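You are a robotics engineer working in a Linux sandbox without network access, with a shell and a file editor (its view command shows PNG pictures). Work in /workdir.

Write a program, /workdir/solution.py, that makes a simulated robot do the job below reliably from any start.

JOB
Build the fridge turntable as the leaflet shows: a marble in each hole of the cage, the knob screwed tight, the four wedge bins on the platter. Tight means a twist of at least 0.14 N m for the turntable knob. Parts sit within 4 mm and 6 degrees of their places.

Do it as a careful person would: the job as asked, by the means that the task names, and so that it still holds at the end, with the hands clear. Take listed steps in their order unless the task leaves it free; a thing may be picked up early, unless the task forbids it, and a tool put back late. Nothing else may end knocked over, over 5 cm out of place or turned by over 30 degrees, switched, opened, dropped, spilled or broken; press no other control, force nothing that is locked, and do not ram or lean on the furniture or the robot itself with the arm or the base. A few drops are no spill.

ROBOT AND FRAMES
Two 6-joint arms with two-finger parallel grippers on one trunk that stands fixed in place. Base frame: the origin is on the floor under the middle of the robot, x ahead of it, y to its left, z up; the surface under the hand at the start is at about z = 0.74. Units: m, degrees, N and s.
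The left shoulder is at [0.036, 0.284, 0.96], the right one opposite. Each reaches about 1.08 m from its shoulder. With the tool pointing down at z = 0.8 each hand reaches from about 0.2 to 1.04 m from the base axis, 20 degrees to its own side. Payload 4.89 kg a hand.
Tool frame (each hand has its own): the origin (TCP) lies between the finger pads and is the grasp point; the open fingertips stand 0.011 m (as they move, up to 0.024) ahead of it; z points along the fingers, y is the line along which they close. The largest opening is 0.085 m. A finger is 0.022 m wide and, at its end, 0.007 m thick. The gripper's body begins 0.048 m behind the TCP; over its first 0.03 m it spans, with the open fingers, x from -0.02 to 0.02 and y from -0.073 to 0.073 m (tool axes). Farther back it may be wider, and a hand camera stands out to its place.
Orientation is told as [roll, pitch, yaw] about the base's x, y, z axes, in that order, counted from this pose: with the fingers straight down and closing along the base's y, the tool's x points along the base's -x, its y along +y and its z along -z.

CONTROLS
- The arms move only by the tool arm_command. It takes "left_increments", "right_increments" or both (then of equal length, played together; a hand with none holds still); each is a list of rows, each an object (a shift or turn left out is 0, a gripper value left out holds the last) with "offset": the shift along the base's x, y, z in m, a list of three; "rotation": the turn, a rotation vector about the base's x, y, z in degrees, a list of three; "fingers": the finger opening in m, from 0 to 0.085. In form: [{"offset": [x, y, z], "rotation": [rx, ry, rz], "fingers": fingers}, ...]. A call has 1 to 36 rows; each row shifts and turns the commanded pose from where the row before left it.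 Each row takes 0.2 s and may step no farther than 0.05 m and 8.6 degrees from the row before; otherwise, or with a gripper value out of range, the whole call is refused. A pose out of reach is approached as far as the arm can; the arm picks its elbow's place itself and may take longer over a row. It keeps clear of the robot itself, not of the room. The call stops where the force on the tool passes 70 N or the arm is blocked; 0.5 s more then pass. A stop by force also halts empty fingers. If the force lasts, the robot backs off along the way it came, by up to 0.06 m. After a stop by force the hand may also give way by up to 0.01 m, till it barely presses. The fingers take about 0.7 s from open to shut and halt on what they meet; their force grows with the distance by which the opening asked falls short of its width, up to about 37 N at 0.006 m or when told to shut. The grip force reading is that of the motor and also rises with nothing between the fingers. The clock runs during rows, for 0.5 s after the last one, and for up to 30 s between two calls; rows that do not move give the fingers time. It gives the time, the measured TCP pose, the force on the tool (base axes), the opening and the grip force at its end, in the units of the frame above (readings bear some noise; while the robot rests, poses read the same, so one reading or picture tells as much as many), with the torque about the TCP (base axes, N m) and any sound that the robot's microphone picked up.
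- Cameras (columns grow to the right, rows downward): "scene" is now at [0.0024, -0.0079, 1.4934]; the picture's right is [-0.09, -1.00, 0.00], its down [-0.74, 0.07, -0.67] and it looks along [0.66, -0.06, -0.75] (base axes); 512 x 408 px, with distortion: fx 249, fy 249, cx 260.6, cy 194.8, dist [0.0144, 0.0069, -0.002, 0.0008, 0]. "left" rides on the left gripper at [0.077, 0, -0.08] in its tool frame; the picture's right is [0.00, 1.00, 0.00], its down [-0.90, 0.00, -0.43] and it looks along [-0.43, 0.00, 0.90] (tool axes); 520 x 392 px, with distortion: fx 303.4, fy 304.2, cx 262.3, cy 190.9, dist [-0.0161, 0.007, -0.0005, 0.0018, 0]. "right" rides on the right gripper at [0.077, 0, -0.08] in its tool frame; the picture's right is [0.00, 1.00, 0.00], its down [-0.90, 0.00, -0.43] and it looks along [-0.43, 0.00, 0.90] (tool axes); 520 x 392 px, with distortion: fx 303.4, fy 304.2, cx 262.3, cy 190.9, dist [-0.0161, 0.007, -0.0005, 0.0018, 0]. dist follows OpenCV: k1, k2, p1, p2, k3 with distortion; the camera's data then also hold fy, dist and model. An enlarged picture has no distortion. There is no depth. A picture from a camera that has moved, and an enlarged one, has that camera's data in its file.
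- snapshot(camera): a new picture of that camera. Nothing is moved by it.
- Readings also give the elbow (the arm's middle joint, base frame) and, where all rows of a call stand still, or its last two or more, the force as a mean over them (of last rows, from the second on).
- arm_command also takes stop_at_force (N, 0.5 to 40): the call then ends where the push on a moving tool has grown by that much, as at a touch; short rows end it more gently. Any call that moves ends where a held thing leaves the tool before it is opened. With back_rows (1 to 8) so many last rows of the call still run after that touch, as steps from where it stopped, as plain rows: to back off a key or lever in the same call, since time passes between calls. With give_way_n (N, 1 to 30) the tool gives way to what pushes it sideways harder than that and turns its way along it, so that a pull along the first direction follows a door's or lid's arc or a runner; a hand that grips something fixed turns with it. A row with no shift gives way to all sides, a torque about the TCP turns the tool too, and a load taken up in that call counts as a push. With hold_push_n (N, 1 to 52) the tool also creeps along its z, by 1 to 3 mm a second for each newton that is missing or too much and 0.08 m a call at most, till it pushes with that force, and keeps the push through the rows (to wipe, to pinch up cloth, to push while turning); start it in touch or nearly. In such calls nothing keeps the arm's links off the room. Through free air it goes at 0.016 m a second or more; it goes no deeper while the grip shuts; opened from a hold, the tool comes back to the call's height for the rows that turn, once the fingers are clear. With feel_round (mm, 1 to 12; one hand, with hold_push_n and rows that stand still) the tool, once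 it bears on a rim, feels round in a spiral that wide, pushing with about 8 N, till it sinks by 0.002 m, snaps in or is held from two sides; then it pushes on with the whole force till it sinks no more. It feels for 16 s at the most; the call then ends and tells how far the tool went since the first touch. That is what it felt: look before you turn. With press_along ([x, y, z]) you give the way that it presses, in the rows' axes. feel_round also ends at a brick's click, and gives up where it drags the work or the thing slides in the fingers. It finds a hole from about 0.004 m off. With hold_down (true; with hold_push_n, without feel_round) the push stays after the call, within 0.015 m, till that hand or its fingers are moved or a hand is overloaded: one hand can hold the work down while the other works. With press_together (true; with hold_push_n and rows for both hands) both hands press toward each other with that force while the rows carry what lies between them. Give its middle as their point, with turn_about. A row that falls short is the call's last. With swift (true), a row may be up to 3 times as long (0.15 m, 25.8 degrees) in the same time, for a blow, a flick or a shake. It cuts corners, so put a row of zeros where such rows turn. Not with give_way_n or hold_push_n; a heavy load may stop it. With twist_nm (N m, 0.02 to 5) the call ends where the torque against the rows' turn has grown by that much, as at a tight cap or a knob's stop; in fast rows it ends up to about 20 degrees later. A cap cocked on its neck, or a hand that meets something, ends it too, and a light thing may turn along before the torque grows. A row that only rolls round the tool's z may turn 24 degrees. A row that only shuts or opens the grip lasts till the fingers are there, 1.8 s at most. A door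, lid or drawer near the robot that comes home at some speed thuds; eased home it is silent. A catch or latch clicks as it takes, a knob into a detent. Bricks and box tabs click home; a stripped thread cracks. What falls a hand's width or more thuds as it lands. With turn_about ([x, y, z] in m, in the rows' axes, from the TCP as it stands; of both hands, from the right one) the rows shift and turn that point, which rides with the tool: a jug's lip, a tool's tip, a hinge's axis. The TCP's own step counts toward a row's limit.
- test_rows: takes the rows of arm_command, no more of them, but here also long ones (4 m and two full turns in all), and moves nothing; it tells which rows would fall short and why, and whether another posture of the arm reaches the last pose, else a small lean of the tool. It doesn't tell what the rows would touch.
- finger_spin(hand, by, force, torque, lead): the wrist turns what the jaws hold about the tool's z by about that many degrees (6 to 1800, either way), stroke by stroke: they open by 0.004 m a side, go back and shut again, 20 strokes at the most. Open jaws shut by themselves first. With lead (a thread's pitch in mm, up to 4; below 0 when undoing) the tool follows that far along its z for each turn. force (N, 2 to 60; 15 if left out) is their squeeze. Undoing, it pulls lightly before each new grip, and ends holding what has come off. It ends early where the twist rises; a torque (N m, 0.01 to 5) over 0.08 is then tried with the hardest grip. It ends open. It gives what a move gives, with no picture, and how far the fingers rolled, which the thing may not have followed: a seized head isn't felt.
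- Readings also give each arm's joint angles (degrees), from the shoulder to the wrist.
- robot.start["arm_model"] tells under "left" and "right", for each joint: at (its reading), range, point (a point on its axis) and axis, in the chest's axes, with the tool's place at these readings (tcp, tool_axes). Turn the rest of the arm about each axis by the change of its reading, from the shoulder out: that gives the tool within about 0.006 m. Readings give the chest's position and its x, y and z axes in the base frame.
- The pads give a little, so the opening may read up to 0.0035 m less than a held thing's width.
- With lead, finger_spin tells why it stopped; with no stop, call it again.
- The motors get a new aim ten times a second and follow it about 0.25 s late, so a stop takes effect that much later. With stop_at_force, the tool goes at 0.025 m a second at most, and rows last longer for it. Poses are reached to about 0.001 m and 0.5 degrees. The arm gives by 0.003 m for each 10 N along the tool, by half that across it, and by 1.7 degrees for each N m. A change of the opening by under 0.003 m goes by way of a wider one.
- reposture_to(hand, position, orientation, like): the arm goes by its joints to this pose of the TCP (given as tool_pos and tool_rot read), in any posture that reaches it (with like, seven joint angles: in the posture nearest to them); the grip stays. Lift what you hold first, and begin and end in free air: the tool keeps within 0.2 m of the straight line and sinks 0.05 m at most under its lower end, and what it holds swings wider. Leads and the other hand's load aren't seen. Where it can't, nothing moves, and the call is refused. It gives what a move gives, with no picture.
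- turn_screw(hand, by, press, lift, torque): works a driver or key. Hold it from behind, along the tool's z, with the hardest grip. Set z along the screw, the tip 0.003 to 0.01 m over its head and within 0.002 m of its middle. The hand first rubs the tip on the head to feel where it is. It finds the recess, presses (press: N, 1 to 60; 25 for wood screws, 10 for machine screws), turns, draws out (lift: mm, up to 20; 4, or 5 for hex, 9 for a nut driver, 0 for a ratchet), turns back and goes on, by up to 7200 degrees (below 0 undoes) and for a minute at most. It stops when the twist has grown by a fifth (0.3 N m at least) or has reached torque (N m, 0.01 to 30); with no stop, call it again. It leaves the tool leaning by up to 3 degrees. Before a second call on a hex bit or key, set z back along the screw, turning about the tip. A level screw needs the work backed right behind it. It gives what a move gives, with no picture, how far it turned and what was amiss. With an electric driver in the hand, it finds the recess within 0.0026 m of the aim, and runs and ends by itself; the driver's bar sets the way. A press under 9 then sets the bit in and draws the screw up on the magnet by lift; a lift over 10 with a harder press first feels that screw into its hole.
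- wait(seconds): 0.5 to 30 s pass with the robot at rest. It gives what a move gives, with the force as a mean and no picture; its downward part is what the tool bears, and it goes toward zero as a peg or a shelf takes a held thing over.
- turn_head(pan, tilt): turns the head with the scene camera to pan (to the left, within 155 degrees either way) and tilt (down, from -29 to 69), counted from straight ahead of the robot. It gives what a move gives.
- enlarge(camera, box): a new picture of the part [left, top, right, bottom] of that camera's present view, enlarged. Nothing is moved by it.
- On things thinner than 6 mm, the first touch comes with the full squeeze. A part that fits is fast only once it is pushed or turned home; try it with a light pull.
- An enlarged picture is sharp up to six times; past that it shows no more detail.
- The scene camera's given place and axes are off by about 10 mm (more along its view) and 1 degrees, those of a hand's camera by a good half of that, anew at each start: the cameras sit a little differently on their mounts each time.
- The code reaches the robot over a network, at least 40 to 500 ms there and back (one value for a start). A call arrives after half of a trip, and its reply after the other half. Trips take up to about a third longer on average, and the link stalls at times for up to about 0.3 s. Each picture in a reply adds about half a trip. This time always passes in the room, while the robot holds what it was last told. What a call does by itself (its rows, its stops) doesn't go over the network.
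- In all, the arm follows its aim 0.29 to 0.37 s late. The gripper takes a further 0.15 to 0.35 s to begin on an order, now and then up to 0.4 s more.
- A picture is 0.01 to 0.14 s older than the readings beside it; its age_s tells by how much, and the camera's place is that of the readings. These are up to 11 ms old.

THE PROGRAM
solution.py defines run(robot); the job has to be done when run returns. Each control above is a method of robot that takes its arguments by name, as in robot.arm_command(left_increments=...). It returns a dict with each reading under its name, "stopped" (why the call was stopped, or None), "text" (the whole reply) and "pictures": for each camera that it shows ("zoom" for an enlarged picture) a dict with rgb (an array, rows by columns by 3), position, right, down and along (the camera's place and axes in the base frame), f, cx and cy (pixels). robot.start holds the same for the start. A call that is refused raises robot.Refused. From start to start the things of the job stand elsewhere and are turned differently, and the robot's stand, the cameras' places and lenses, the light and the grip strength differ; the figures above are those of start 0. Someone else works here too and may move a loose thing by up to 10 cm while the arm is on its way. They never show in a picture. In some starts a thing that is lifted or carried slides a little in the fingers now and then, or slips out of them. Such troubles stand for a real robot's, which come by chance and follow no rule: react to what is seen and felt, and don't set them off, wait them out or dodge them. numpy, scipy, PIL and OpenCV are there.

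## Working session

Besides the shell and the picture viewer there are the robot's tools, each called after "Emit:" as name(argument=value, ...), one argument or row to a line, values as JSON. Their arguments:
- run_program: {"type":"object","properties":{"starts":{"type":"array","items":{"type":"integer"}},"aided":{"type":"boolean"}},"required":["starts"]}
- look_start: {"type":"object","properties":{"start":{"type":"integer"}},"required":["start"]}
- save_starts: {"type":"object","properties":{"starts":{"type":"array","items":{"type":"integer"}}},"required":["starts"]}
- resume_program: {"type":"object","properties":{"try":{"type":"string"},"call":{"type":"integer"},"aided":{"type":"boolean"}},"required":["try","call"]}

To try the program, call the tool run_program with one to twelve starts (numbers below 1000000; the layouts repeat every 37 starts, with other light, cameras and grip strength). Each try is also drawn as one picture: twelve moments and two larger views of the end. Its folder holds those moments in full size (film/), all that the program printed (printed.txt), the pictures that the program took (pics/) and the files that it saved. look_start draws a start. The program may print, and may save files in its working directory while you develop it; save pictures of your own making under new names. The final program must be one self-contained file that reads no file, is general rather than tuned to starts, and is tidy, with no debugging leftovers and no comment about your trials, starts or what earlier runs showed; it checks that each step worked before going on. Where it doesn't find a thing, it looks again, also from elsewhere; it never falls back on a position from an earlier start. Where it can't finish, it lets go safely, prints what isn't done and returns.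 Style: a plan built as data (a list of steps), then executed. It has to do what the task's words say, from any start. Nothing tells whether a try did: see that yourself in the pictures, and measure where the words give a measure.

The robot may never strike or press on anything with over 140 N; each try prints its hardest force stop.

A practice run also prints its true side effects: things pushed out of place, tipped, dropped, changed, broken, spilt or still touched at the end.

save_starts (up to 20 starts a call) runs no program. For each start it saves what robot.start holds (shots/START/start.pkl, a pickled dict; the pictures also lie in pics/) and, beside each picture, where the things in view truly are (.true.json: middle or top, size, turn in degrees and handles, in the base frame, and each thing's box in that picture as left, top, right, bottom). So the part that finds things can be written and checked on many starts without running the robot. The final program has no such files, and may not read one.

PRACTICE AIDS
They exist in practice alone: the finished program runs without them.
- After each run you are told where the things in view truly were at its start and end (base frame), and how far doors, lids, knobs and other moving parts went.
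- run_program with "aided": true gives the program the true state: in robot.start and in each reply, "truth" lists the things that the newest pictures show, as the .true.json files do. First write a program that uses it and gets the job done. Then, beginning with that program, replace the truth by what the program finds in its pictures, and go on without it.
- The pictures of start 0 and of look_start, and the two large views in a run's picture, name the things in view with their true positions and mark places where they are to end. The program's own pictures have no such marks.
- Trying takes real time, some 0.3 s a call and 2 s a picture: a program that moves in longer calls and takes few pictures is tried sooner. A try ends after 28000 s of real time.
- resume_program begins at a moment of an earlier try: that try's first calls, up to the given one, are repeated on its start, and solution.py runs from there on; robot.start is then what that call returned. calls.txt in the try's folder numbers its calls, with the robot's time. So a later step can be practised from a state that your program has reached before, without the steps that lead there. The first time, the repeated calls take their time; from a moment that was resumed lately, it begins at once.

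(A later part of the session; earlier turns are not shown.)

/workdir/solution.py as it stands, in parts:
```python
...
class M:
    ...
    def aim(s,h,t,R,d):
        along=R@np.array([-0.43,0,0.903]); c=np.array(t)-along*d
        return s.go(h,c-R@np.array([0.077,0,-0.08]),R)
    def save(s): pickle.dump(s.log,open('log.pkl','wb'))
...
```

View /workdir/runs/005_start0/film.png

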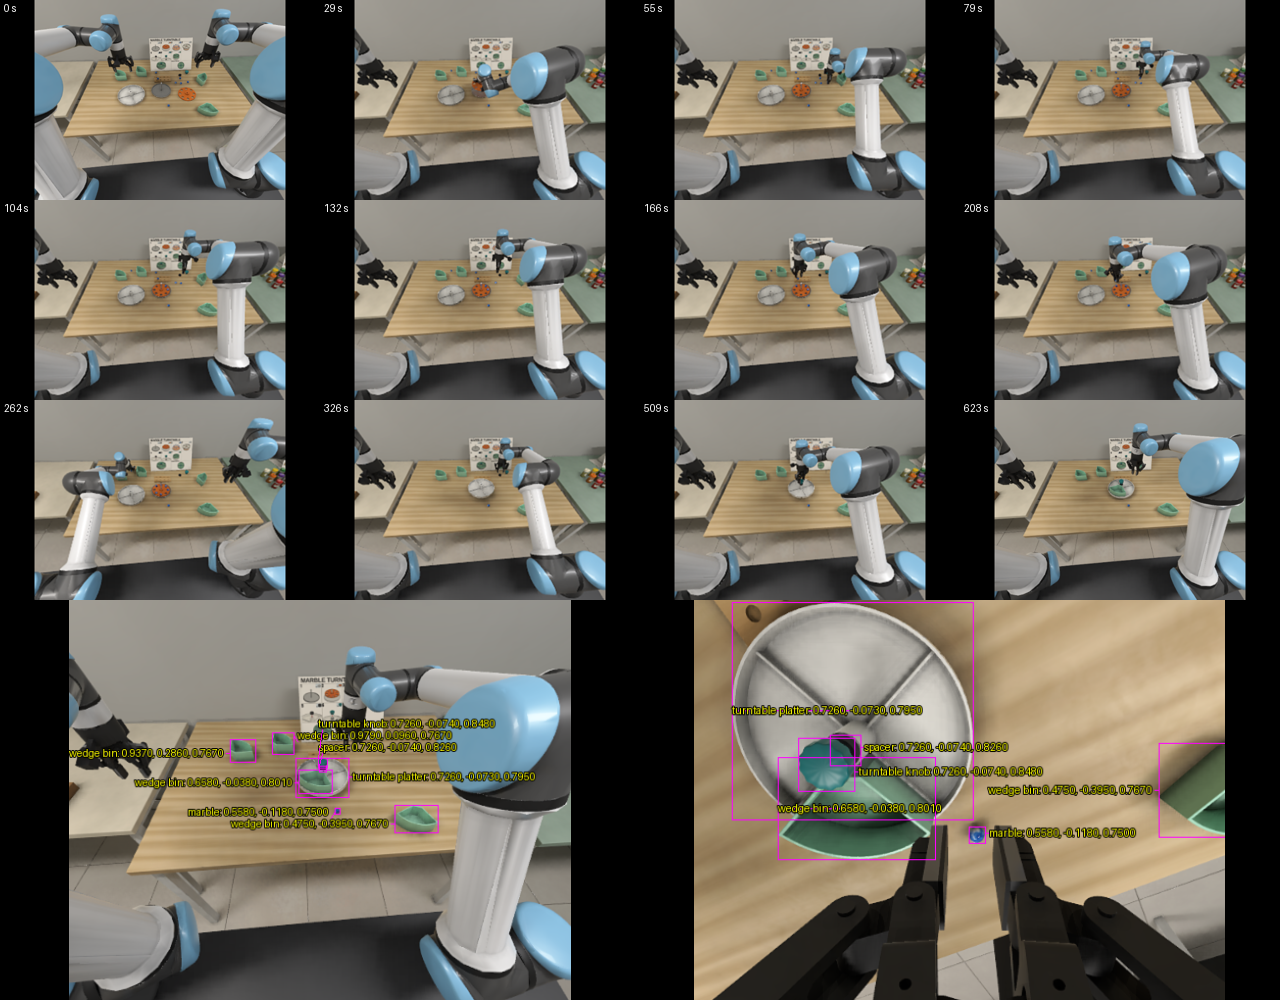

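```bash
cd /workdir && mkdir -p src && cat > src/10_head.py <<'EOF'
"""Builds the marble turntable: cage, eight marbles, platter, spacer, knob, four wedge bins.

The head camera finds the parts roughly. The hand cameras, calibrated on the cage, measure them on
the table and again in the fingers. Every step is checked by sight and touch and redone if it failed.
Lengths are in metres, angles in degrees, poses are 4 x 4 matrices in the base frame.
"""
import itertools
from dataclasses import dataclass
from functools import cached_property, lru_cache

import cv2
import numpy as np
from scipy import ndimage
from scipy.optimize import least_squares
from scipy.spatial import ConvexHull
from scipy.spatial.transform import Rotation


class Setback(Exception):
    """An attempt went wrong in a way that another attempt may mend."""


class Lost(Setback):
    """The carried part has left the fingers."""


# ---------------------------------------------------------------------------------- geometry

def shift(x=0.0, y=0.0, z=0.0):
    pose = np.eye(4)
    pose[:3, 3] = x, y, z
    return pose


def turn(x=0.0, y=0.0, z=0.0):
    pose = np.eye(4)
    pose[:3, :3] = cv2.Rodrigues(np.radians([float(x), float(y), float(z)]))[0]
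    return pose


def about(point, rotation):
    return shift(*point) @ rotation @ shift(*-np.asarray(point))


def apply(pose, points):
    return np.asarray(points) @ pose[:3, :3].T + pose[:3, 3]


def unit(v):
    return v / np.maximum(np.linalg.norm(v, axis=-1, keepdims=True), 1e-12)


def wrap(angle, period=360.0):
    return (angle + period / 2) % period - period / 2


def bearing(v):
    return np.degrees(np.arctan2(v[1], v[0]))


def apart(a, b):
    """Level distance between two points."""
    return float(np.hypot(a[0] - b[0], a[1] - b[1]))


def swing(a, b):
    """The shortest rotation vector that takes direction a to direction b."""
    axis = np.cross(a, b)
    return unit(axis) * np.degrees(np.arctan2(np.linalg.norm(axis), np.dot(a, b)))


def tilt_of(pose):
    return float(np.degrees(np.arccos(np.clip(pose[2, 2], -1, 1))))


def arc(radius, z=0.0, count=48, start=0.0, end=360.0):
    angles = np.radians(np.linspace(start, end, count + 1))
    return np.c_[radius * np.cos(angles), radius * np.sin(angles), np.full(count + 1, z)]


UP = np.array([0.0, 0.0, 1.0])
FINGERS_DOWN = np.diag([-1.0, 1.0, -1.0, 1.0])
inverse = np.linalg.inv


def attitude(yaw, pitch=0.0):
    """A tool orientation: pitched about its closing axis, then turned about the vertical."""
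    return turn(z=yaw) @ turn(y=pitch) @ FINGERS_DOWN


EOF
cat > src/30_arm.py <<'EOF'
# ---------------------------------------------------------------------------------- the hands

WIDE_OPEN = 0.085
PAD_HALF_WIDTH = 0.011


def fingertip(opening):
    """How far the fingertips stand ahead of the TCP."""
    return 0.0243 - 0.057 + np.sqrt(0.057 ** 2 - (opening / 2 - 0.005) ** 2)


def hand_boxes(opening):
    """The hand as boxes (x, y and z ranges in the tool frame), the fingers' first."""
    half, tip = opening / 2, fingertip(opening)
    finger = [(PAD_HALF_WIDTH, (half, half + 0.007), (tip - 0.006, tip)),
              (PAD_HALF_WIDTH, (half, half + 0.014), (tip - 0.040, tip - 0.006)),
              (0.015, (half, half + 0.030), (tip - 0.062, tip - 0.040)),
              (0.020, (0.0, 0.050 + 0.55 * half), (-0.055, tip - 0.062)),
              (0.020, (0.0, 0.064 + 0.22 * half), (-0.085, -0.055))]
    boxes = [((-x, x), tuple(sorted((side * y[0], side * y[1]))), z)
             for x, y, z in finger for side in (-1, 1)]
    return boxes + [((-0.04, 0.04), (-0.04, 0.04), (-0.30, -0.085)),
                    ((0.04, 0.105), (-0.025, 0.025), (-0.125, -0.07)),
                    ((-0.056, -0.03), (-0.02, 0.02), (-0.122, -0.08))]


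@lru_cache(maxsize=None)
def hand_points(opening):
    """Points on the hand's surface, densest at the fingertips."""
    points = []
    for box in hand_boxes(opening):
        spacing = 0.006 if box[2][1] > 0 else 0.012 if box[2][1] > -0.06 else 0.022
        grid = np.array(list(itertools.product(
            *(np.linspace(a, b, int(np.ceil((b - a) / spacing)) + 1) for a, b in box))))
        points.append(grid[np.isclose(grid[:, :, None], np.array(box)).any(axis=(1, 2))])
    return np.vstack(points)


class Arm:
    """One arm: what it can reach, its moves and what it holds."""

    def __init__(self, robot, name):
        self.robot, self.name = robot, name
        self.reading = robot.start
        self.aim = self.pose
        self.load = None
        self.mount_error = None
        model = robot.start["arm_model"][name]
        chest = np.array(robot.start["chest position"])
        point, axis = np.array(model["point"]) + chest, np.array(model["axis"])
        tcp = np.array(model["tcp"]) + chest
        self.root = point[0]
        self.side = np.sign(self.root[1])
        self.sideways = (point[5] - point[0]) @ axis[1]
        self.wrist_link = np.linalg.norm(np.cross(point[6] - point[5], axis[6]))
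        self.tool_length = abs((tcp - point[5]) @ axis[6])
        self.stretch = sum(np.linalg.norm(np.cross(point[b] - point[a], axis[1]))
                           for a, b in ((1, 3), (3, 4)))
        self.camera = inverse(self.pose) @ camera_pose(robot.start["pictures"][name])
        self.home = shift(0.44, 0.58 * self.side, 1.08) @ attitude(20 * self.side)

    @property
    def pose(self):
        pose = shift(*self.reading[self.name + "_tool_pos"])
        angles = self.reading[self.name + "_tool_rot"]
        pose[:3, :3] = Rotation.from_euler("xyz", angles, degrees=True).as_matrix()
        return pose @ FINGERS_DOWN

    @property
    def opening(self):
        return float(np.clip(round(self.reading[self.name + "_width"], 3), 0.0, WIDE_OPEN))

    def heading(self, point):
        """The bearing of the arm's plane when the wrist stands over this point."""
        distance = max(apart(point, self.root), 0.2)
        return bearing(point[:2] - self.root[:2]) - np.degrees(np.arcsin(self.sideways / distance))

    def posture(self, pose):
        """The distance from shoulder to wrist, and the last joint's angle, at this tool pose."""
        along, ahead = pose[:3, 2], -pose[:3, 0]
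        wrist = pose[:3, 3] - self.tool_length * along
        normal = turn(z=self.heading(wrist))[:3, 1]
        link = unit(np.cross(along, normal))
        span = np.linalg.norm(np.cross(wrist - self.wrist_link * link - self.root, normal))
        return span, np.degrees(np.arctan2(np.cross(ahead, link) @ along, link @ ahead))

    def reaches(self, pose):
        span, roll = self.posture(pose)
        return 0.2 < span < self.stretch - 0.012 and abs(roll) < 160

    def line(self, start, goal):
        """A straight path as a function of 0..1 that keeps the wrist in range, and its whole turn."""
        ends = []
        for pose in (start, goal):
            lean = swing(-UP, pose[:3, 2])
            yaw = bearing(-(turn(*-lean) @ pose)[:3, 0])
            near = self.heading(pose[:3, 3]) + self.posture(pose)[1]
            ends.append(np.r_[pose[:3, 3], lean, near + wrap(yaw - near)])

        def at(share):
            v = ends[0] + share * (ends[1] - ends[0])
            return shift(*v[:3]) @ turn(*v[3:6]) @ attitude(v[6])

        change = ends[1] - ends[0]
        return at, np.linalg.norm(change[3:6]) + abs(change[6])

    def command(self, rows, **options):
        self.reading = self.robot.arm_command(**{self.name + "_increments": rows}, **options)
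        return self.reading["stopped"]

    def move(self, *goals, step=0.04, touch=None, fingers=None):
        """Goes through the goals on straight lines. Tells whether a push of `touch` N ended it."""
        poses = [self.aim]
        for goal in goals:
            at, angle = self.line(poses[-1], goal)
            need = max(np.linalg.norm(goal[:3, 3] - poses[-1][:3, 3]) / step, angle / 8.0)
            if need > 1e-3:
                count = int(np.ceil(need))
                pace = np.ones(count) if touch else np.r_[0.4, np.ones(count), 0.5, 0.15]
                poses += [at(share) for share in np.cumsum(pace) / pace.sum()]
        options = {"stop_at_force": touch} if touch else {}
        for first in range(0, len(poses) - 1, 36):
            part = poses[first:first + 37]
            rows = [{"offset": (b[:3, 3] - a[:3, 3]).tolist(),
                     "rotation": Rotation.from_matrix(b[:3, :3] @ a[:3, :3].T).as_rotvec(True).tolist()}
                    for a, b in zip(part, part[1:])]
            if fingers is not None and abs(fingers - self.opening) > 0.003:
                rows[0]["fingers"] = fingers
            stopped = self.command(rows, **options)
            now = self.pose
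            self.aim = part[-1]
            astray = (np.linalg.norm(now[:3, 3] - self.aim[:3, 3]) > 0.006
                      or np.abs(now[:3, :3] - self.aim[:3, :3]).max() > 0.04)
            if stopped or astray:
                self.aim = now
            self.check_load()
            if touch and stopped:
                return True
            if stopped or astray:
                raise Setback(f"the {self.name} arm did not get there: {stopped or 'it fell short'}")
        return False

    def settle(self, goal, tolerance=0.0006):
        """Goes to a pose nearby and trims off what the joints' play leaves."""
        self.move(goal, step=0.015)
        for _ in range(4):
            error = goal[:3, 3] - self.pose[:3, 3]
            if np.linalg.norm(error[:2]) < tolerance:
                break
            self.move(shift(*0.7 * error) @ self.aim)

    def rise(self, height, step=0.015):
        self.move(shift(z=height) @ self.aim, step=step)

    def lower(self, depth, step=0.0015, touch=4.0):
        """Goes down until it feels a push. Tells how much of the depth is left."""
        floor = self.pose[2, 3] - depth
        self.move(shift(z=-depth) @ self.aim, step=step, touch=touch)
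        return self.pose[2, 3] - floor

    def grip(self, opening):
        self.load = None
        self.command([{"fingers": float(opening)}])

    def rest(self, seconds=0.5):
        self.reading = self.robot.wait(seconds=seconds)
        self.check_load()

    def check_load(self):
        if self.load and self.opening < KINDS[self.load.kind].width * 0.4:
            kind, self.load = self.load.kind, None
            raise Lost(f"the {kind} slipped out of the {self.name} hand")


EOF
cat > dev/collect.py <<'EOF'
import pickle
def camera_pose(picture):
    pose = shift(*picture["position"])
    u, _, v = np.linalg.svd(np.array([picture["right"], picture["down"], picture["along"]]).T)
    pose[:3, :3] = u @ v
    return pose
def run(robot):
    log=[]
    arms={n:Arm(robot,n) for n in('left','right')}
    def note(r,tag,arm=None):
        log.append(dict(tag=tag,pic=list(r['pictures'].values())[0],truth=r.get('truth'),hand=arm and arm.name,pose=arm and arm.pose,opening=arm and arm.opening)); return r
    for a in arms.values():
        print(a.sideways,a.wrist_link,a.tool_length,a.stretch,a.posture(a.pose),a.reading[a.name+'_joint angles'])
        a.move(a.home)
    r=note(robot.snapshot(camera='scene'),'scene'); p=r['pictures']['scene']; C=inverse(camera_pose(p))
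    for x0,x1 in((0.3,0.75),(0.6,1.2)):
        for y0,y1 in((-0.75,-0.1),(-0.33,0.33),(0.1,0.75)):
            q=apply(C,[[x,y,0.74] for x in(x0,x1) for y in(y0,y1)]); uv=q[:,:2]/q[:,2:]*p['f']+[p['cx'],p['cy']]
            uv=np.clip(uv,0,[511,407])
            note(robot.enlarge(camera='scene',box=[int(v) for v in np.r_[uv.min(0),uv.max(0)]]),'tile')
    T={}
    for l in log:
        for t in l['truth']: T[(t['name'],tuple(t['centre']))]=t
    g=lambda n:[np.array(k[1]) for k in T if k[0]==n]
    def look(a,t,yaw,pitch,d):
        for pp in (pitch,pitch-10,pitch-20,pitch-30):
            R=attitude(a.heading(t)+yaw,pp); cam=R@a.camera
            P=shift(*(t-d*cam[:3,2]-cam[:3,3]))@R
            if a.reaches(P):
                a.move(P); a.rest(); print(a.posture(a.pose),a.reading[a.name+'_joint angles']); return True
    def zoom(a,tag,s):
        note(robot.enlarge(camera=a.name,box=[int(262-s*1.33),int(191-s),int(262+s*1.33),int(191+s)]),tag,a)
    a=arms['right']; c=g('marble cage')[0]
    for yaw,pitch in((0,-18),(75,30),(150,5),(-150,25),(-75,5)):
        if look(a,c,yaw,pitch,0.28): zoom(a,'cal',110)
    for hand,names in(('right',['turntable base','spacer','turntable knob','wedge bin']),('left',['turntable base','turntable platter','wedge bin'])):
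        a=arms[hand]
        for n in names:
            for t in g(n):
                if n=='wedge bin' and (t[1]-g('turntable base')[0][1])*a.side<0: continue
                if look(a,t,0,5,0.33):
                    note(robot.snapshot(camera=hand),'wide',a); zoom(a,n,{'spacer':35,'turntable knob':35,'turntable platter':125,'wedge bin':85}.get(n,100))
        if look(a,g('turntable base')[0]+[0.17,0.1*a.side,-0.05],0,10,0.36): note(robot.snapshot(camera=hand),'wide',a)
        a.move(a.home)
    pickle.dump(log,open('log.pkl','wb'))
    print('.'*10+'\n'*2000)
EOF
cat src/10_head.py src/30_arm.py dev/collect.py > solution.py
```

```text
(no output)
```

Emit:
run_program(
  starts=[1,2,4,5,6,7,8,11],
  aided=true,
)

```text
start 1: the program ran to its end; ended at 95 s after 65 calls; force stops 0; side effects: none; picture: runs/006_start1/film.png
truly, at the start (base frame, m): turntable base middle [0.703, -0.021, 0.792], turned -100.0 degrees; marble cage middle [0.651, -0.261, 0.749], turned 107.0 degrees; marble middle [0.891, 0.082, 0.75], turned -165.0 degrees; marble middle [0.872, 0.128, 0.75], turned 49.0 degrees; marble middle [0.909, -0.265, 0.75], turned 87.0 degrees; marble middle [0.918, -0.348, 0.75], turned 113.0 degrees; marble middle [0.908, -0.17, 0.75], turned 69.0 degrees; marble middle [0.979, -0.059, 0.75], turned -56.0 degrees; marble middle [0.808, -0.355, 0.75], turned -149.0 degrees; marble middle [0.876, -0.343, 0.75], turned 118.0 degrees; turntable platter middle [0.617, 0.252, 0.765], turned 26.0 degrees; spacer middle [0.8, -0.237, 0.746], turned 142.0 degrees; wedge bin middle [0.697, -0.464, 0.767], turned -94.0 degrees; wedge bin middle [0.956, -0.449, 0.767], turned -36.0 degrees; wedge bin middle [0.852, 0.216,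 0.767], turned -85.0 degrees; wedge bin middle [0.992, 0.215, 0.767], turned -75.0 degrees
truly, at the end (base frame, m): turntable base middle [0.703, -0.021, 0.792], turned -100.0 degrees; marble cage middle [0.651, -0.261, 0.749], turned 107.0 degrees; marble middle [0.891, 0.082, 0.75], turned -165.0 degrees; marble middle [0.872, 0.128, 0.75], turned 49.0 degrees; marble middle [0.909, -0.265, 0.75], turned 87.0 degrees; marble middle [0.918, -0.348, 0.75], turned 113.0 degrees; marble middle [0.908, -0.17, 0.75], turned 69.0 degrees; marble middle [0.979, -0.059, 0.75], turned -56.0 degrees; marble middle [0.808, -0.355, 0.75], turned -149.0 degrees; marble middle [0.876, -0.343, 0.75], turned 118.0 degrees; turntable platter middle [0.617, 0.252, 0.765], turned 26.0 degrees; spacer middle [0.8, -0.237, 0.746], turned 142.0 degrees; wedge bin middle [0.697, -0.464, 0.767], turned -94.0 degrees; wedge bin middle [0.956, -0.449, 0.767], turned -36.0 degrees; wedge bin middle [0.852, 0.216, 0.767], turned -85.0 degrees; wedge bin middle [0.992, 0.215, 0.767], turned -75.0 degrees
615786286)) [24.4, 36.6, 0.0, 58.8, 90.5, 89.9, 0.0]
(np.float64(0.5203873281679183), np.float64(-0.11292711524950788)) [3.4, 10.2, 0.0, 100.9, 106.2, 89.8, -0.1]
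(np.float64(0.7363395313195572), np.float64(-0.035068399379930275)) [5.0, 43.1, 0.0, 51.4, 89.6, 90.0, 0.0]
(np.float64(0.7820036678011184), np.float64(-0.11662418785275187)) [4.3, 55.2, 0.0, 33.5, 93.5, 89.7, -0.1]
(np.float64(0.7435479185214263), np.float64(-0.0041363565092369025)) [13.9, 45.4, 0.0, 49.0, 94.5, 89.9, 0.0]
..........

start 2: the program ran to its end; ended at 91 s after 65 calls; force stops 0; side effects: none; picture: runs/006_start2/film.png
truly, at the start (base frame, m): turntable base middle [0.735, -0.1, 0.792], turned -90.0 degrees; marble cage middle [0.62, -0.315, 0.749], turned 2.0 degrees; marble middle [0.825, -0.284, 0.75], turned 107.0 degrees; marble middle [0.979, -0.074, 0.75], turned 106.0 degrees; marble middle [0.737, -0.269, 0.75], turned -9.0 degrees; marble middle [0.574, -0.174, 0.75], turned 175.0 degrees; marble middle [0.883, -0.222, 0.75], turned 113.0 degrees; marble middle [0.904, 0.224, 0.75], turned 147.0 degrees; marble middle [0.927, -0.283, 0.75], turned 157.0 degrees; marble middle [0.971, -0.174, 0.75], turned 58.0 degrees; turntable platter middle [0.703, 0.149, 0.765], turned 15.0 degrees; spacer middle [0.976, -0.341, 0.746], turned -149.0 degrees; wedge bin middle [0.66, -0.535, 0.767], turned 109.0 degrees; wedge bin middle [0.906, -0.509, 0.767], turned 172.0 degrees; wedge bin middle [0.925, 0.079, 0.767], turned -90.0 degrees; wedge bin middle [0.838, 0.362, 0.767], turned -168.0 degrees
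truly, at the end (base frame, m): turntable base middle [0.735, -0.1, 0.792], turned -90.0 degrees; marble cage middle [0.62, -0.315, 0.749], turned 2.0 degrees; marble middle [0.825, -0.284, 0.75], turned 107.0 degrees; marble middle [0.979, -0.074, 0.75], turned 106.0 degrees; marble middle [0.737, -0.269, 0.75], turned -9.0 degrees; marble middle [0.574, -0.174, 0.75], turned 175.0 degrees; marble middle [0.883, -0.222, 0.75], turned 113.0 degrees; marble middle [0.904, 0.224, 0.75], turned 147.0 degrees; marble middle [0.927, -0.283, 0.75], turned 157.0 degrees; marble middle [0.971, -0.174, 0.75], turned 58.0 degrees; turntable platter middle [0.703, 0.149, 0.765], turned 15.0 degrees; spacer middle [0.976, -0.341, 0.746], turned -149.0 degrees; wedge bin middle [0.66, -0.535, 0.767], turned 109.0 degrees; wedge bin middle [0.906, -0.509, 0.767], turned 172.0 degrees; wedge bin middle [0.925, 0.079, 0.767], turned -90.0 degrees; wedge bin middle [0.838, 0.362, 0.767], turned -168.0 degrees
0529675525)) [28.6, 50.0, 0.0, 35.2, 80.2, 89.8, 0.1]
(np.float64(0.6235511144533452), np.float64(-0.15180223905892734)) [11.9, 25.2, 0.0, 80.6, 101.0, 90.2, -0.2]
(np.float64(0.7565502816714952), np.float64(-0.03974580129898745)) [13.3, 49.4, 0.0, 44.4, 98.9, 89.8, -0.1]
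(np.float64(0.7007733372436066), np.float64(-0.14157831072365837)) [-5.6, 36.9, 0.0, 61.9, 93.9, 90.1, -0.1]
(np.float64(0.7995095392558659), np.float64(0.12634787878535528)) [18.3, 59.0, 0.0, 23.6, 82.8, 90.0, 0.1]
..........

start 4: the program ran to its end; ended at 98 s after 65 calls; force stops 0; side effects: none; picture: runs/006_start4/film.png
truly, at the start (base frame, m): turntable base middle [0.645, 0.032, 0.792], turned -93.0 degrees; marble cage middle [0.614, -0.163, 0.749], turned -94.0 degrees; marble middle [0.802, -0.055, 0.75], turned 89.0 degrees; marble middle [0.776, 0.266, 0.75], turned -180.0 degrees; marble middle [0.5, -0.062, 0.75], turned -80.0 degrees; marble middle [0.826, 0.166, 0.75], turned 134.0 degrees; marble middle [0.841, -0.106, 0.75], turned -93.0 degrees; marble middle [0.81, -0.226, 0.75], turned 159.0 degrees; marble middle [0.522, 0.102, 0.75], turned -155.0 degrees; marble middle [0.803, -0.106, 0.75], turned -99.0 degrees; turntable platter middle [0.505, 0.35, 0.765], turned 77.0 degrees; spacer middle [0.876, 0.012, 0.746], turned 103.0 degrees; wedge bin middle [0.629, -0.369, 0.767], turned 0.0 degrees; wedge bin middle [0.867, -0.327, 0.767], turned 84.0 degrees; wedge bin middle [0.903, 0.28, 0.767], turned -129.0 degrees; wedge bin middle [0.937, 0.446, 0.767], turned 30.0 degrees
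truly, at the end (base frame, m): turntable base middle [0.645, 0.032, 0.792], turned -93.0 degrees; marble cage middle [0.614, -0.163, 0.749], turned -94.0 degrees; marble middle [0.802, -0.055, 0.75], turned 89.0 degrees; marble middle [0.776, 0.266, 0.75], turned -180.0 degrees; marble middle [0.826, 0.166, 0.75], turned 134.0 degrees; marble middle [0.841, -0.106, 0.75], turned -93.0 degrees; marble middle [0.81, -0.226, 0.75], turned 159.0 degrees; marble middle [0.803, -0.106, 0.75], turned -99.0 degrees; turntable platter middle [0.505, 0.35, 0.765], turned 77.0 degrees; spacer middle [0.876, 0.012, 0.746], turned 103.0 degrees; wedge bin middle [0.629, -0.369, 0.767], turned 0.0 degrees; wedge bin middle [0.867, -0.327, 0.767], turned 84.0 degrees; wedge bin middle [0.903, 0.28, 0.767], turned -129.0 degrees; wedge bin middle [0.937, 0.446, 0.767], turned 30.0 degrees; turntable knob middle [0.461, -0.232, 0.755], turned -92.0 degrees
75254718594)) [22.4, 25.1, 0.0, 76.6, 97.0, 90.0, 0.0]
(np.float64(0.4143684921445652), np.float64(-0.3170872104097006)) [-8.6, -8.0, 0.0, 119.2, 106.3, 90.0, -0.3]
(np.float64(0.7735405187589429), np.float64(-0.16565001516004224)) [0.3, 50.7, 0.0, 37.7, 83.3, 90.1, -0.2]
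(np.float64(0.795040029840632), np.float64(-0.22099895306109446)) [-10.6, 56.5, 0.0, 26.7, 78.1, 89.8, -0.2]
(np.float64(0.7656989834618233), np.float64(0.06969789039484925)) [11.3, 47.8, 0.0, 40.9, 78.6, 90.1, 0.0]
..........

start 5: the program ran to its end; ended at 100 s after 65 calls; force stops 0; side effects: none; picture: runs/006_start5/film.png
truly, at the start (base frame, m): turntable base middle [0.585, 0.1, 0.792], turned -90.0 degrees; marble cage middle [0.546, -0.102, 0.749], turned -105.0 degrees; marble middle [0.825, 0.112, 0.75], turned 103.0 degrees; marble middle [0.698, -0.008, 0.75], turned -99.0 degrees; marble middle [0.768, -0.091, 0.75], turned 9.0 degrees; marble middle [0.83, 0.238, 0.75], turned -177.0 degrees; marble middle [0.831, 0.043, 0.75], turned 70.0 degrees; marble middle [0.746, -0.131, 0.75], turned 105.0 degrees; marble middle [0.775, -0.018, 0.75], turned -27.0 degrees; marble middle [0.789, 0.165, 0.759], turned 91.0 degrees; turntable platter middle [0.518, 0.41, 0.765], turned -133.0 degrees; spacer middle [0.755, -0.33, 0.746], turned -96.0 degrees; wedge bin middle [0.408, -0.28, 0.767], turned 76.0 degrees; wedge bin middle [0.733, -0.229, 0.767], turned -157.0 degrees; wedge bin middle [0.791, 0.332, 0.767], turned -118.0 degrees; wedge bin middle [0.792, 0.574, 0.767], turned 2.0 degrees
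truly, at the end (base frame, m): turntable base middle [0.585, 0.1, 0.792], turned -90.0 degrees; marble cage middle [0.546, -0.102, 0.749], turned -105.0 degrees; marble middle [0.825, 0.112, 0.75], turned 103.0 degrees; marble middle [0.698, -0.008, 0.75], turned -99.0 degrees; marble middle [0.768, -0.091, 0.75], turned 9.0 degrees; marble middle [0.83, 0.238, 0.75], turned -177.0 degrees; marble middle [0.831, 0.043, 0.75], turned 70.0 degrees; marble middle [0.746, -0.131, 0.75], turned 105.0 degrees; marble middle [0.775, -0.018, 0.75], turned -27.0 degrees; marble middle [0.789, 0.165, 0.759], turned 91.0 degrees; turntable platter middle [0.518, 0.41, 0.765], turned -133.0 degrees; spacer middle [0.755, -0.33, 0.746], turned -96.0 degrees; wedge bin middle [0.408, -0.28, 0.767], turned 76.0 degrees; wedge bin middle [0.733, -0.229, 0.767], turned -157.0 degrees; wedge bin middle [0.791, 0.332, 0.767], turned -118.0 degrees; wedge bin middle [0.792, 0.574, 0.767], turned 2.0 degrees
39881864)) [18.6, 13.4, 0.0, 92.6, 101.2, 90.0, 0.1]
(np.float64(0.4204506478203966), np.float64(-0.08347326883452917)) [-15.7, -6.7, 0.0, 118.3, 106.5, 90.1, -0.1]
(np.float64(0.6632949850680632), np.float64(0.16077715018718808)) [-3.6, 30.9, 0.0, 71.5, 97.3, 90.1, 0.1]
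(np.float64(0.6748262442144303), np.float64(-0.1211999193420831)) [-22.2, 32.7, 0.0, 68.7, 96.2, 90.0, -0.1]
(np.float64(0.6915225293463118), np.float64(-0.06779486248550709)) [6.8, 34.2, 0.0, 64.4, 88.6, 89.9, -0.1]
..........

start 6: the program ran to its end; ended at 88 s after 65 calls; force stops 0; side effects: none; picture: runs/006_start6/film.png
truly, at the start (base frame, m): turntable base middle [0.556, -0.002, 0.792], turned -83.0 degrees; marble cage middle [0.616, -0.191, 0.749], turned -91.0 degrees; marble middle [0.86, 0.095, 0.75], turned 73.0 degrees; marble middle [0.774, -0.106, 0.75], turned -179.0 degrees; marble middle [0.726, 0.084, 0.759], turned -121.0 degrees; marble middle [0.688, 0.026, 0.75], turned 22.0 degrees; marble middle [0.789, -0.014, 0.759], turned -166.0 degrees; marble middle [0.731, -0.079, 0.75], turned -140.0 degrees; marble middle [0.819, -0.108, 0.75], turned -115.0 degrees; marble middle [0.832, -0.211, 0.75], turned 23.0 degrees; turntable platter middle [0.547, 0.267, 0.765], turned -163.0 degrees; spacer middle [0.78, -0.159, 0.746], turned 77.0 degrees; wedge bin middle [0.48, -0.367, 0.767], turned -59.0 degrees; wedge bin middle [0.666, -0.346, 0.767], turned -103.0 degrees; wedge bin middle [0.833, 0.226, 0.767], turned 157.0 degrees; wedge bin middle [0.779, 0.379, 0.767], turned -112.0 degrees
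truly, at the end (base frame, m): turntable base middle [0.556, -0.002, 0.792], turned -83.0 degrees; marble cage middle [0.616, -0.191, 0.749], turned -91.0 degrees; marble middle [0.86, 0.095, 0.75], turned 73.0 degrees; marble middle [0.774, -0.106, 0.75], turned -179.0 degrees; marble middle [0.726, 0.084, 0.759], turned -121.0 degrees; marble middle [0.688, 0.026, 0.75], turned 22.0 degrees; marble middle [0.789, -0.014, 0.759], turned -166.0 degrees; marble middle [0.731, -0.079, 0.75], turned -140.0 degrees; marble middle [0.832, -0.211, 0.75], turned 23.0 degrees; turntable platter middle [0.547, 0.267, 0.765], turned -163.0 degrees; spacer middle [0.78, -0.159, 0.746], turned 77.0 degrees; wedge bin middle [0.48, -0.367, 0.767], turned -59.0 degrees; wedge bin middle [0.666, -0.346, 0.767], turned -103.0 degrees; wedge bin middle [0.833, 0.226, 0.767], turned 157.0 degrees; wedge bin middle [0.779, 0.379, 0.767], turned -112.0 degrees; turntable knob middle [0.837, -0.302, 0.755], turned 12.0 degrees
9491409871267985)) [28.6, 18.5, 0.0, 86.0, 99.6, 90.1, 0.4]
(np.float64(0.4613574752360234), np.float64(0.14308692502318926)) [2.5, 0.6, 0.0, 111.3, 107.0, 90.2, 0.1]
(np.float64(0.7186020496302067), np.float64(0.23509123637044602)) [4.4, 40.0, 0.0, 56.7, 92.0, 90.1, 0.2]
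(np.float64(0.6458640274988634), np.float64(0.0037051731354326876)) [-7.3, 28.5, 0.0, 75.6, 99.2, 90.1, 0.0]
(np.float64(0.7007327526038867), np.float64(0.15250700650546922)) [15.3, 35.8, 0.0, 61.8, 87.9, 89.8, 0.2]
..........

start 7: the program ran to its end; ended at 115 s after 65 calls; force stops 0; side effects: none; picture: runs/006_start7/film.png
truly, at the start (base frame, m): turntable base middle [0.613, 0.01, 0.792], turned 5.0 degrees; marble cage middle [0.697, -0.291, 0.749], turned -173.0 degrees; marble middle [0.904, 0.057, 0.75], turned -2.0 degrees; marble middle [0.722, 0.012, 0.75], turned -86.0 degrees; marble middle [0.928, -0.356, 0.75], turned 155.0 degrees; marble middle [0.95, -0.004, 0.75], turned 29.0 degrees; marble middle [0.812, -0.185, 0.75], turned -142.0 degrees; marble middle [0.926, -0.264, 0.75], turned -74.0 degrees; marble middle [0.831, -0.245, 0.75], turned -19.0 degrees; marble middle [0.859, -0.35, 0.75], turned 61.0 degrees; turntable platter middle [0.573, 0.277, 0.765], turned -27.0 degrees; spacer middle [0.726, -0.149, 0.746], turned -174.0 degrees; wedge bin middle [0.556, -0.502, 0.767], turned 33.0 degrees; wedge bin middle [0.738, -0.48, 0.767], turned -152.0 degrees; wedge bin middle [0.879, 0.172, 0.767], turned -127.0 degrees; wedge bin middle [0.902, 0.414, 0.767], turned 17.0 degrees
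truly, at the end (base frame, m): turntable base middle [0.613, 0.01, 0.792], turned 5.0 degrees; marble cage middle [0.697, -0.291, 0.749], turned -173.0 degrees; marble middle [0.904, 0.057, 0.75], turned -2.0 degrees; marble middle [0.722, 0.012, 0.75], turned -86.0 degrees; marble middle [0.928, -0.356, 0.75], turned 155.0 degrees; marble middle [0.95, -0.004, 0.75], turned 29.0 degrees; marble middle [0.812, -0.185, 0.75], turned -142.0 degrees; marble middle [0.926, -0.264, 0.75], turned -74.0 degrees; marble middle [0.831, -0.245, 0.75], turned -19.0 degrees; marble middle [0.859, -0.35, 0.75], turned 61.0 degrees; turntable platter middle [0.573, 0.277, 0.765], turned -27.0 degrees; spacer middle [0.726, -0.149, 0.746], turned -174.0 degrees; wedge bin middle [0.556, -0.502, 0.767], turned 33.0 degrees; wedge bin middle [0.738, -0.48, 0.767], turned -152.0 degrees; wedge bin middle [0.879, 0.172, 0.767], turned -127.0 degrees; wedge bin middle [0.902, 0.414, 0.767], turned 17.0 degrees
573879015906)) [25.3, 23.2, 0.0, 79.5, 97.7, 90.1, 0.0]
(np.float64(0.47838471122409254), np.float64(-0.15441492799011433)) [0.9, 3.6, 0.0, 108.5, 107.1, 89.8, -0.1]
(np.float64(0.7745812979568878), np.float64(-0.1732298118925743)) [7.8, 51.0, 0.0, 37.2, 83.1, 90.1, -0.1]
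(np.float64(0.7595671061834095), np.float64(-0.007239410281783984)) [-8.7, 47.7, 0.0, 43.4, 86.2, 90.2, 0.0]
(np.float64(0.7448665090825414), np.float64(0.07689419421855456)) [13.4, 43.6, 0.0, 48.6, 82.3, 89.8, 0.1]
..........

start 8: the program ran to its end; ended at 104 s after 65 calls; force stops 0; side effects: none; picture: runs/006_start8/film.png
truly, at the start (base frame, m): turntable base middle [0.65, 0.011, 0.792], turned -89.0 degrees; marble cage middle [0.596, -0.223, 0.749], turned -76.0 degrees; marble middle [0.87, -0.289, 0.75], turned -77.0 degrees; marble middle [0.526, -0.039, 0.75], turned 84.0 degrees; marble middle [0.77, -0.187, 0.75], turned -88.0 degrees; marble middle [0.878, 0.143, 0.75], turned -140.0 degrees; marble middle [0.858, -0.011, 0.75], turned 11.0 degrees; marble middle [0.866, -0.236, 0.75], turned 71.0 degrees; marble middle [0.707, -0.105, 0.75], turned -172.0 degrees; marble middle [0.794, -0.192, 0.75], turned -52.0 degrees; turntable platter middle [0.575, 0.264, 0.765], turned 89.0 degrees; spacer middle [0.872, -0.134, 0.746], turned -90.0 degrees; wedge bin middle [0.508, -0.412, 0.767], turned 136.0 degrees; wedge bin middle [0.703, -0.417, 0.767], turned 80.0 degrees; wedge bin middle [0.775, 0.239, 0.767], turned -120.0 degrees; wedge bin middle [0.967, 0.364, 0.767], turned 59.0 degrees
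truly, at the end (base frame, m): turntable base middle [0.65, 0.011, 0.792], turned -89.0 degrees; marble cage middle [0.596, -0.223, 0.749], turned -76.0 degrees; marble middle [0.87, -0.289, 0.75], turned -77.0 degrees; marble middle [0.77, -0.187, 0.75], turned -88.0 degrees; marble middle [0.878, 0.143, 0.75], turned -140.0 degrees; marble middle [0.858, -0.011, 0.75], turned 11.0 degrees; marble middle [0.866, -0.236, 0.75], turned 71.0 degrees; marble middle [0.707, -0.105, 0.75], turned -172.0 degrees; marble middle [0.794, -0.192, 0.75], turned -52.0 degrees; turntable platter middle [0.575, 0.264, 0.765], turned 89.0 degrees; spacer middle [0.872, -0.134, 0.746], turned -90.0 degrees; wedge bin middle [0.508, -0.412, 0.767], turned 136.0 degrees; wedge bin middle [0.703, -0.417, 0.767], turned 80.0 degrees; wedge bin middle [0.775, 0.239, 0.767], turned -120.0 degrees; wedge bin middle [0.967, 0.364, 0.767], turned 59.0 degrees; turntable knob middle [0.743, -0.19, 0.755], turned 91.0 degrees
9662054980561)) [24.0, 27.6, 0.0, 72.5, 95.1, 90.1, 0.0]
(np.float64(0.4859180047541867), np.float64(0.07854894904551821)) [2.5, 4.4, 0.0, 107.2, 106.7, 90.1, 0.1]
(np.float64(0.6634418464014704), np.float64(-0.018544793501180053)) [3.9, 30.9, 0.0, 71.5, 97.4, 90.2, 0.0]
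(np.float64(0.737799984910758), np.float64(-0.1359444561543719)) [-5.0, 45.8, 0.0, 51.0, 101.7, 89.8, -0.2]
(np.float64(0.7774590381187928), np.float64(-0.061971324982956794)) [12.7, 50.6, 0.0, 35.8, 76.4, 90.0, 0.0]
..........

start 11: the program ran to its end; ended at 94 s after 65 calls; force stops 0; side effects: none; picture: runs/006_start11/film.png
truly, at the start (base frame, m): turntable base middle [0.635, -0.05, 0.792], turned -90.0 degrees; marble cage middle [0.561, -0.247, 0.749], turned 8.0 degrees; marble middle [0.859, 0.013, 0.75], turned 86.0 degrees; marble middle [0.873, -0.137, 0.75], turned -180.0 degrees; marble middle [0.776, -0.147, 0.759], turned 1.0 degrees; marble middle [0.774, -0.278, 0.75], turned -163.0 degrees; marble middle [0.511, -0.048, 0.75], turned 122.0 degrees; marble middle [0.73, -0.257, 0.75], turned 105.0 degrees; marble middle [0.934, 0.091, 0.75], turned 122.0 degrees; marble middle [0.814, -0.005, 0.759], turned 148.0 degrees; turntable platter middle [0.616, 0.209, 0.765], turned -18.0 degrees; spacer middle [0.859, -0.239, 0.746], turned -141.0 degrees; wedge bin middle [0.422, -0.424, 0.767], turned -37.0 degrees; wedge bin middle [0.61, -0.418, 0.767], turned 50.0 degrees; wedge bin middle [0.826, 0.151, 0.767], turned -90.0 degrees; wedge bin middle [0.88, 0.303, 0.767], turned 85.0 degrees
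truly, at the end (base frame, m): turntable base middle [0.635, -0.05, 0.792], turned -90.0 degrees; marble cage middle [0.561, -0.247, 0.749], turned 8.0 degrees; marble middle [0.859, 0.013, 0.75], turned 86.0 degrees; marble middle [0.776, -0.147, 0.759], turned 1.0 degrees; marble middle [0.774, -0.278, 0.75], turned -163.0 degrees; marble middle [0.511, -0.048, 0.75], turned 122.0 degrees; marble middle [0.73, -0.257, 0.75], turned 105.0 degrees; marble middle [0.934, 0.091, 0.75], turned 122.0 degrees; marble middle [0.814, -0.005, 0.759], turned 148.0 degrees; turntable platter middle [0.616, 0.209, 0.765], turned -18.0 degrees; spacer middle [0.859, -0.239, 0.746], turned -141.0 degrees; wedge bin middle [0.422, -0.424, 0.767], turned -37.0 degrees; wedge bin middle [0.61, -0.418, 0.767], turned 50.0 degrees; wedge bin middle [0.826, 0.151, 0.767], turned -90.0 degrees; wedge bin middle [0.88, 0.303, 0.767], turned 85.0 degrees; turntable knob middle [0.721, -0.196, 0.755], turned 88.0 degrees
61513736436447)) [28.8, 30.8, 0.0, 67.9, 93.6, 90.2, -0.1]
(np.float64(0.5321217822376235), np.float64(-0.29694360785803176)) [7.6, 11.8, 0.0, 98.8, 105.9, 90.0, -0.3]
(np.float64(0.7317321659564612), np.float64(-0.362047791350463)) [9.7, 42.2, 0.0, 52.8, 89.9, 90.0, -0.3]
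(np.float64(0.7473396007582264), np.float64(-0.206079636651198)) [-1.2, 45.1, 0.0, 47.7, 87.7, 90.2, -0.3]
(np.float64(0.7851600950140182), np.float64(-0.03127006390192706)) [17.0, 52.6, 0.0, 32.3, 75.0, 89.8, 0.0]
..........
```

```bash
cd /workdir
cat > dev/cols.py <<'EOF'
import sys; sys.path.insert(0,'dev')
from cal0 import *
import glob
from PIL import Image
rows=[]
for f in sorted(glob.glob('runs/006_start*/log.pkl')):
    L=pickle.load(open(f,'rb'))
    tiles=[l for l in L if l['tag']=='tile']; wides=[l for l in L if l['tag']=='wide']
    rows.append([cv2.resize(l['pic']['rgb'],(390,294),interpolation=cv2.INTER_AREA) for l in (tiles[4],wides[5],wides[-1],wides[6])])
Image.fromarray(np.vstack([np.hstack(r) for r in rows[:8:2]+rows[5:6]])).save('view/a.png')
print([ (round(l['pic']['f']),l['pic']['rgb'].shape) for l in tiles])
EOF
python3 dev/cols.py
```

```text
[(622, (410, 512, 3)), (602, (410, 512, 3)), (565, (410, 512, 3)), (746, (410, 512, 3)), (737, (410, 512, 3)), (700, (410, 512, 3))]
```

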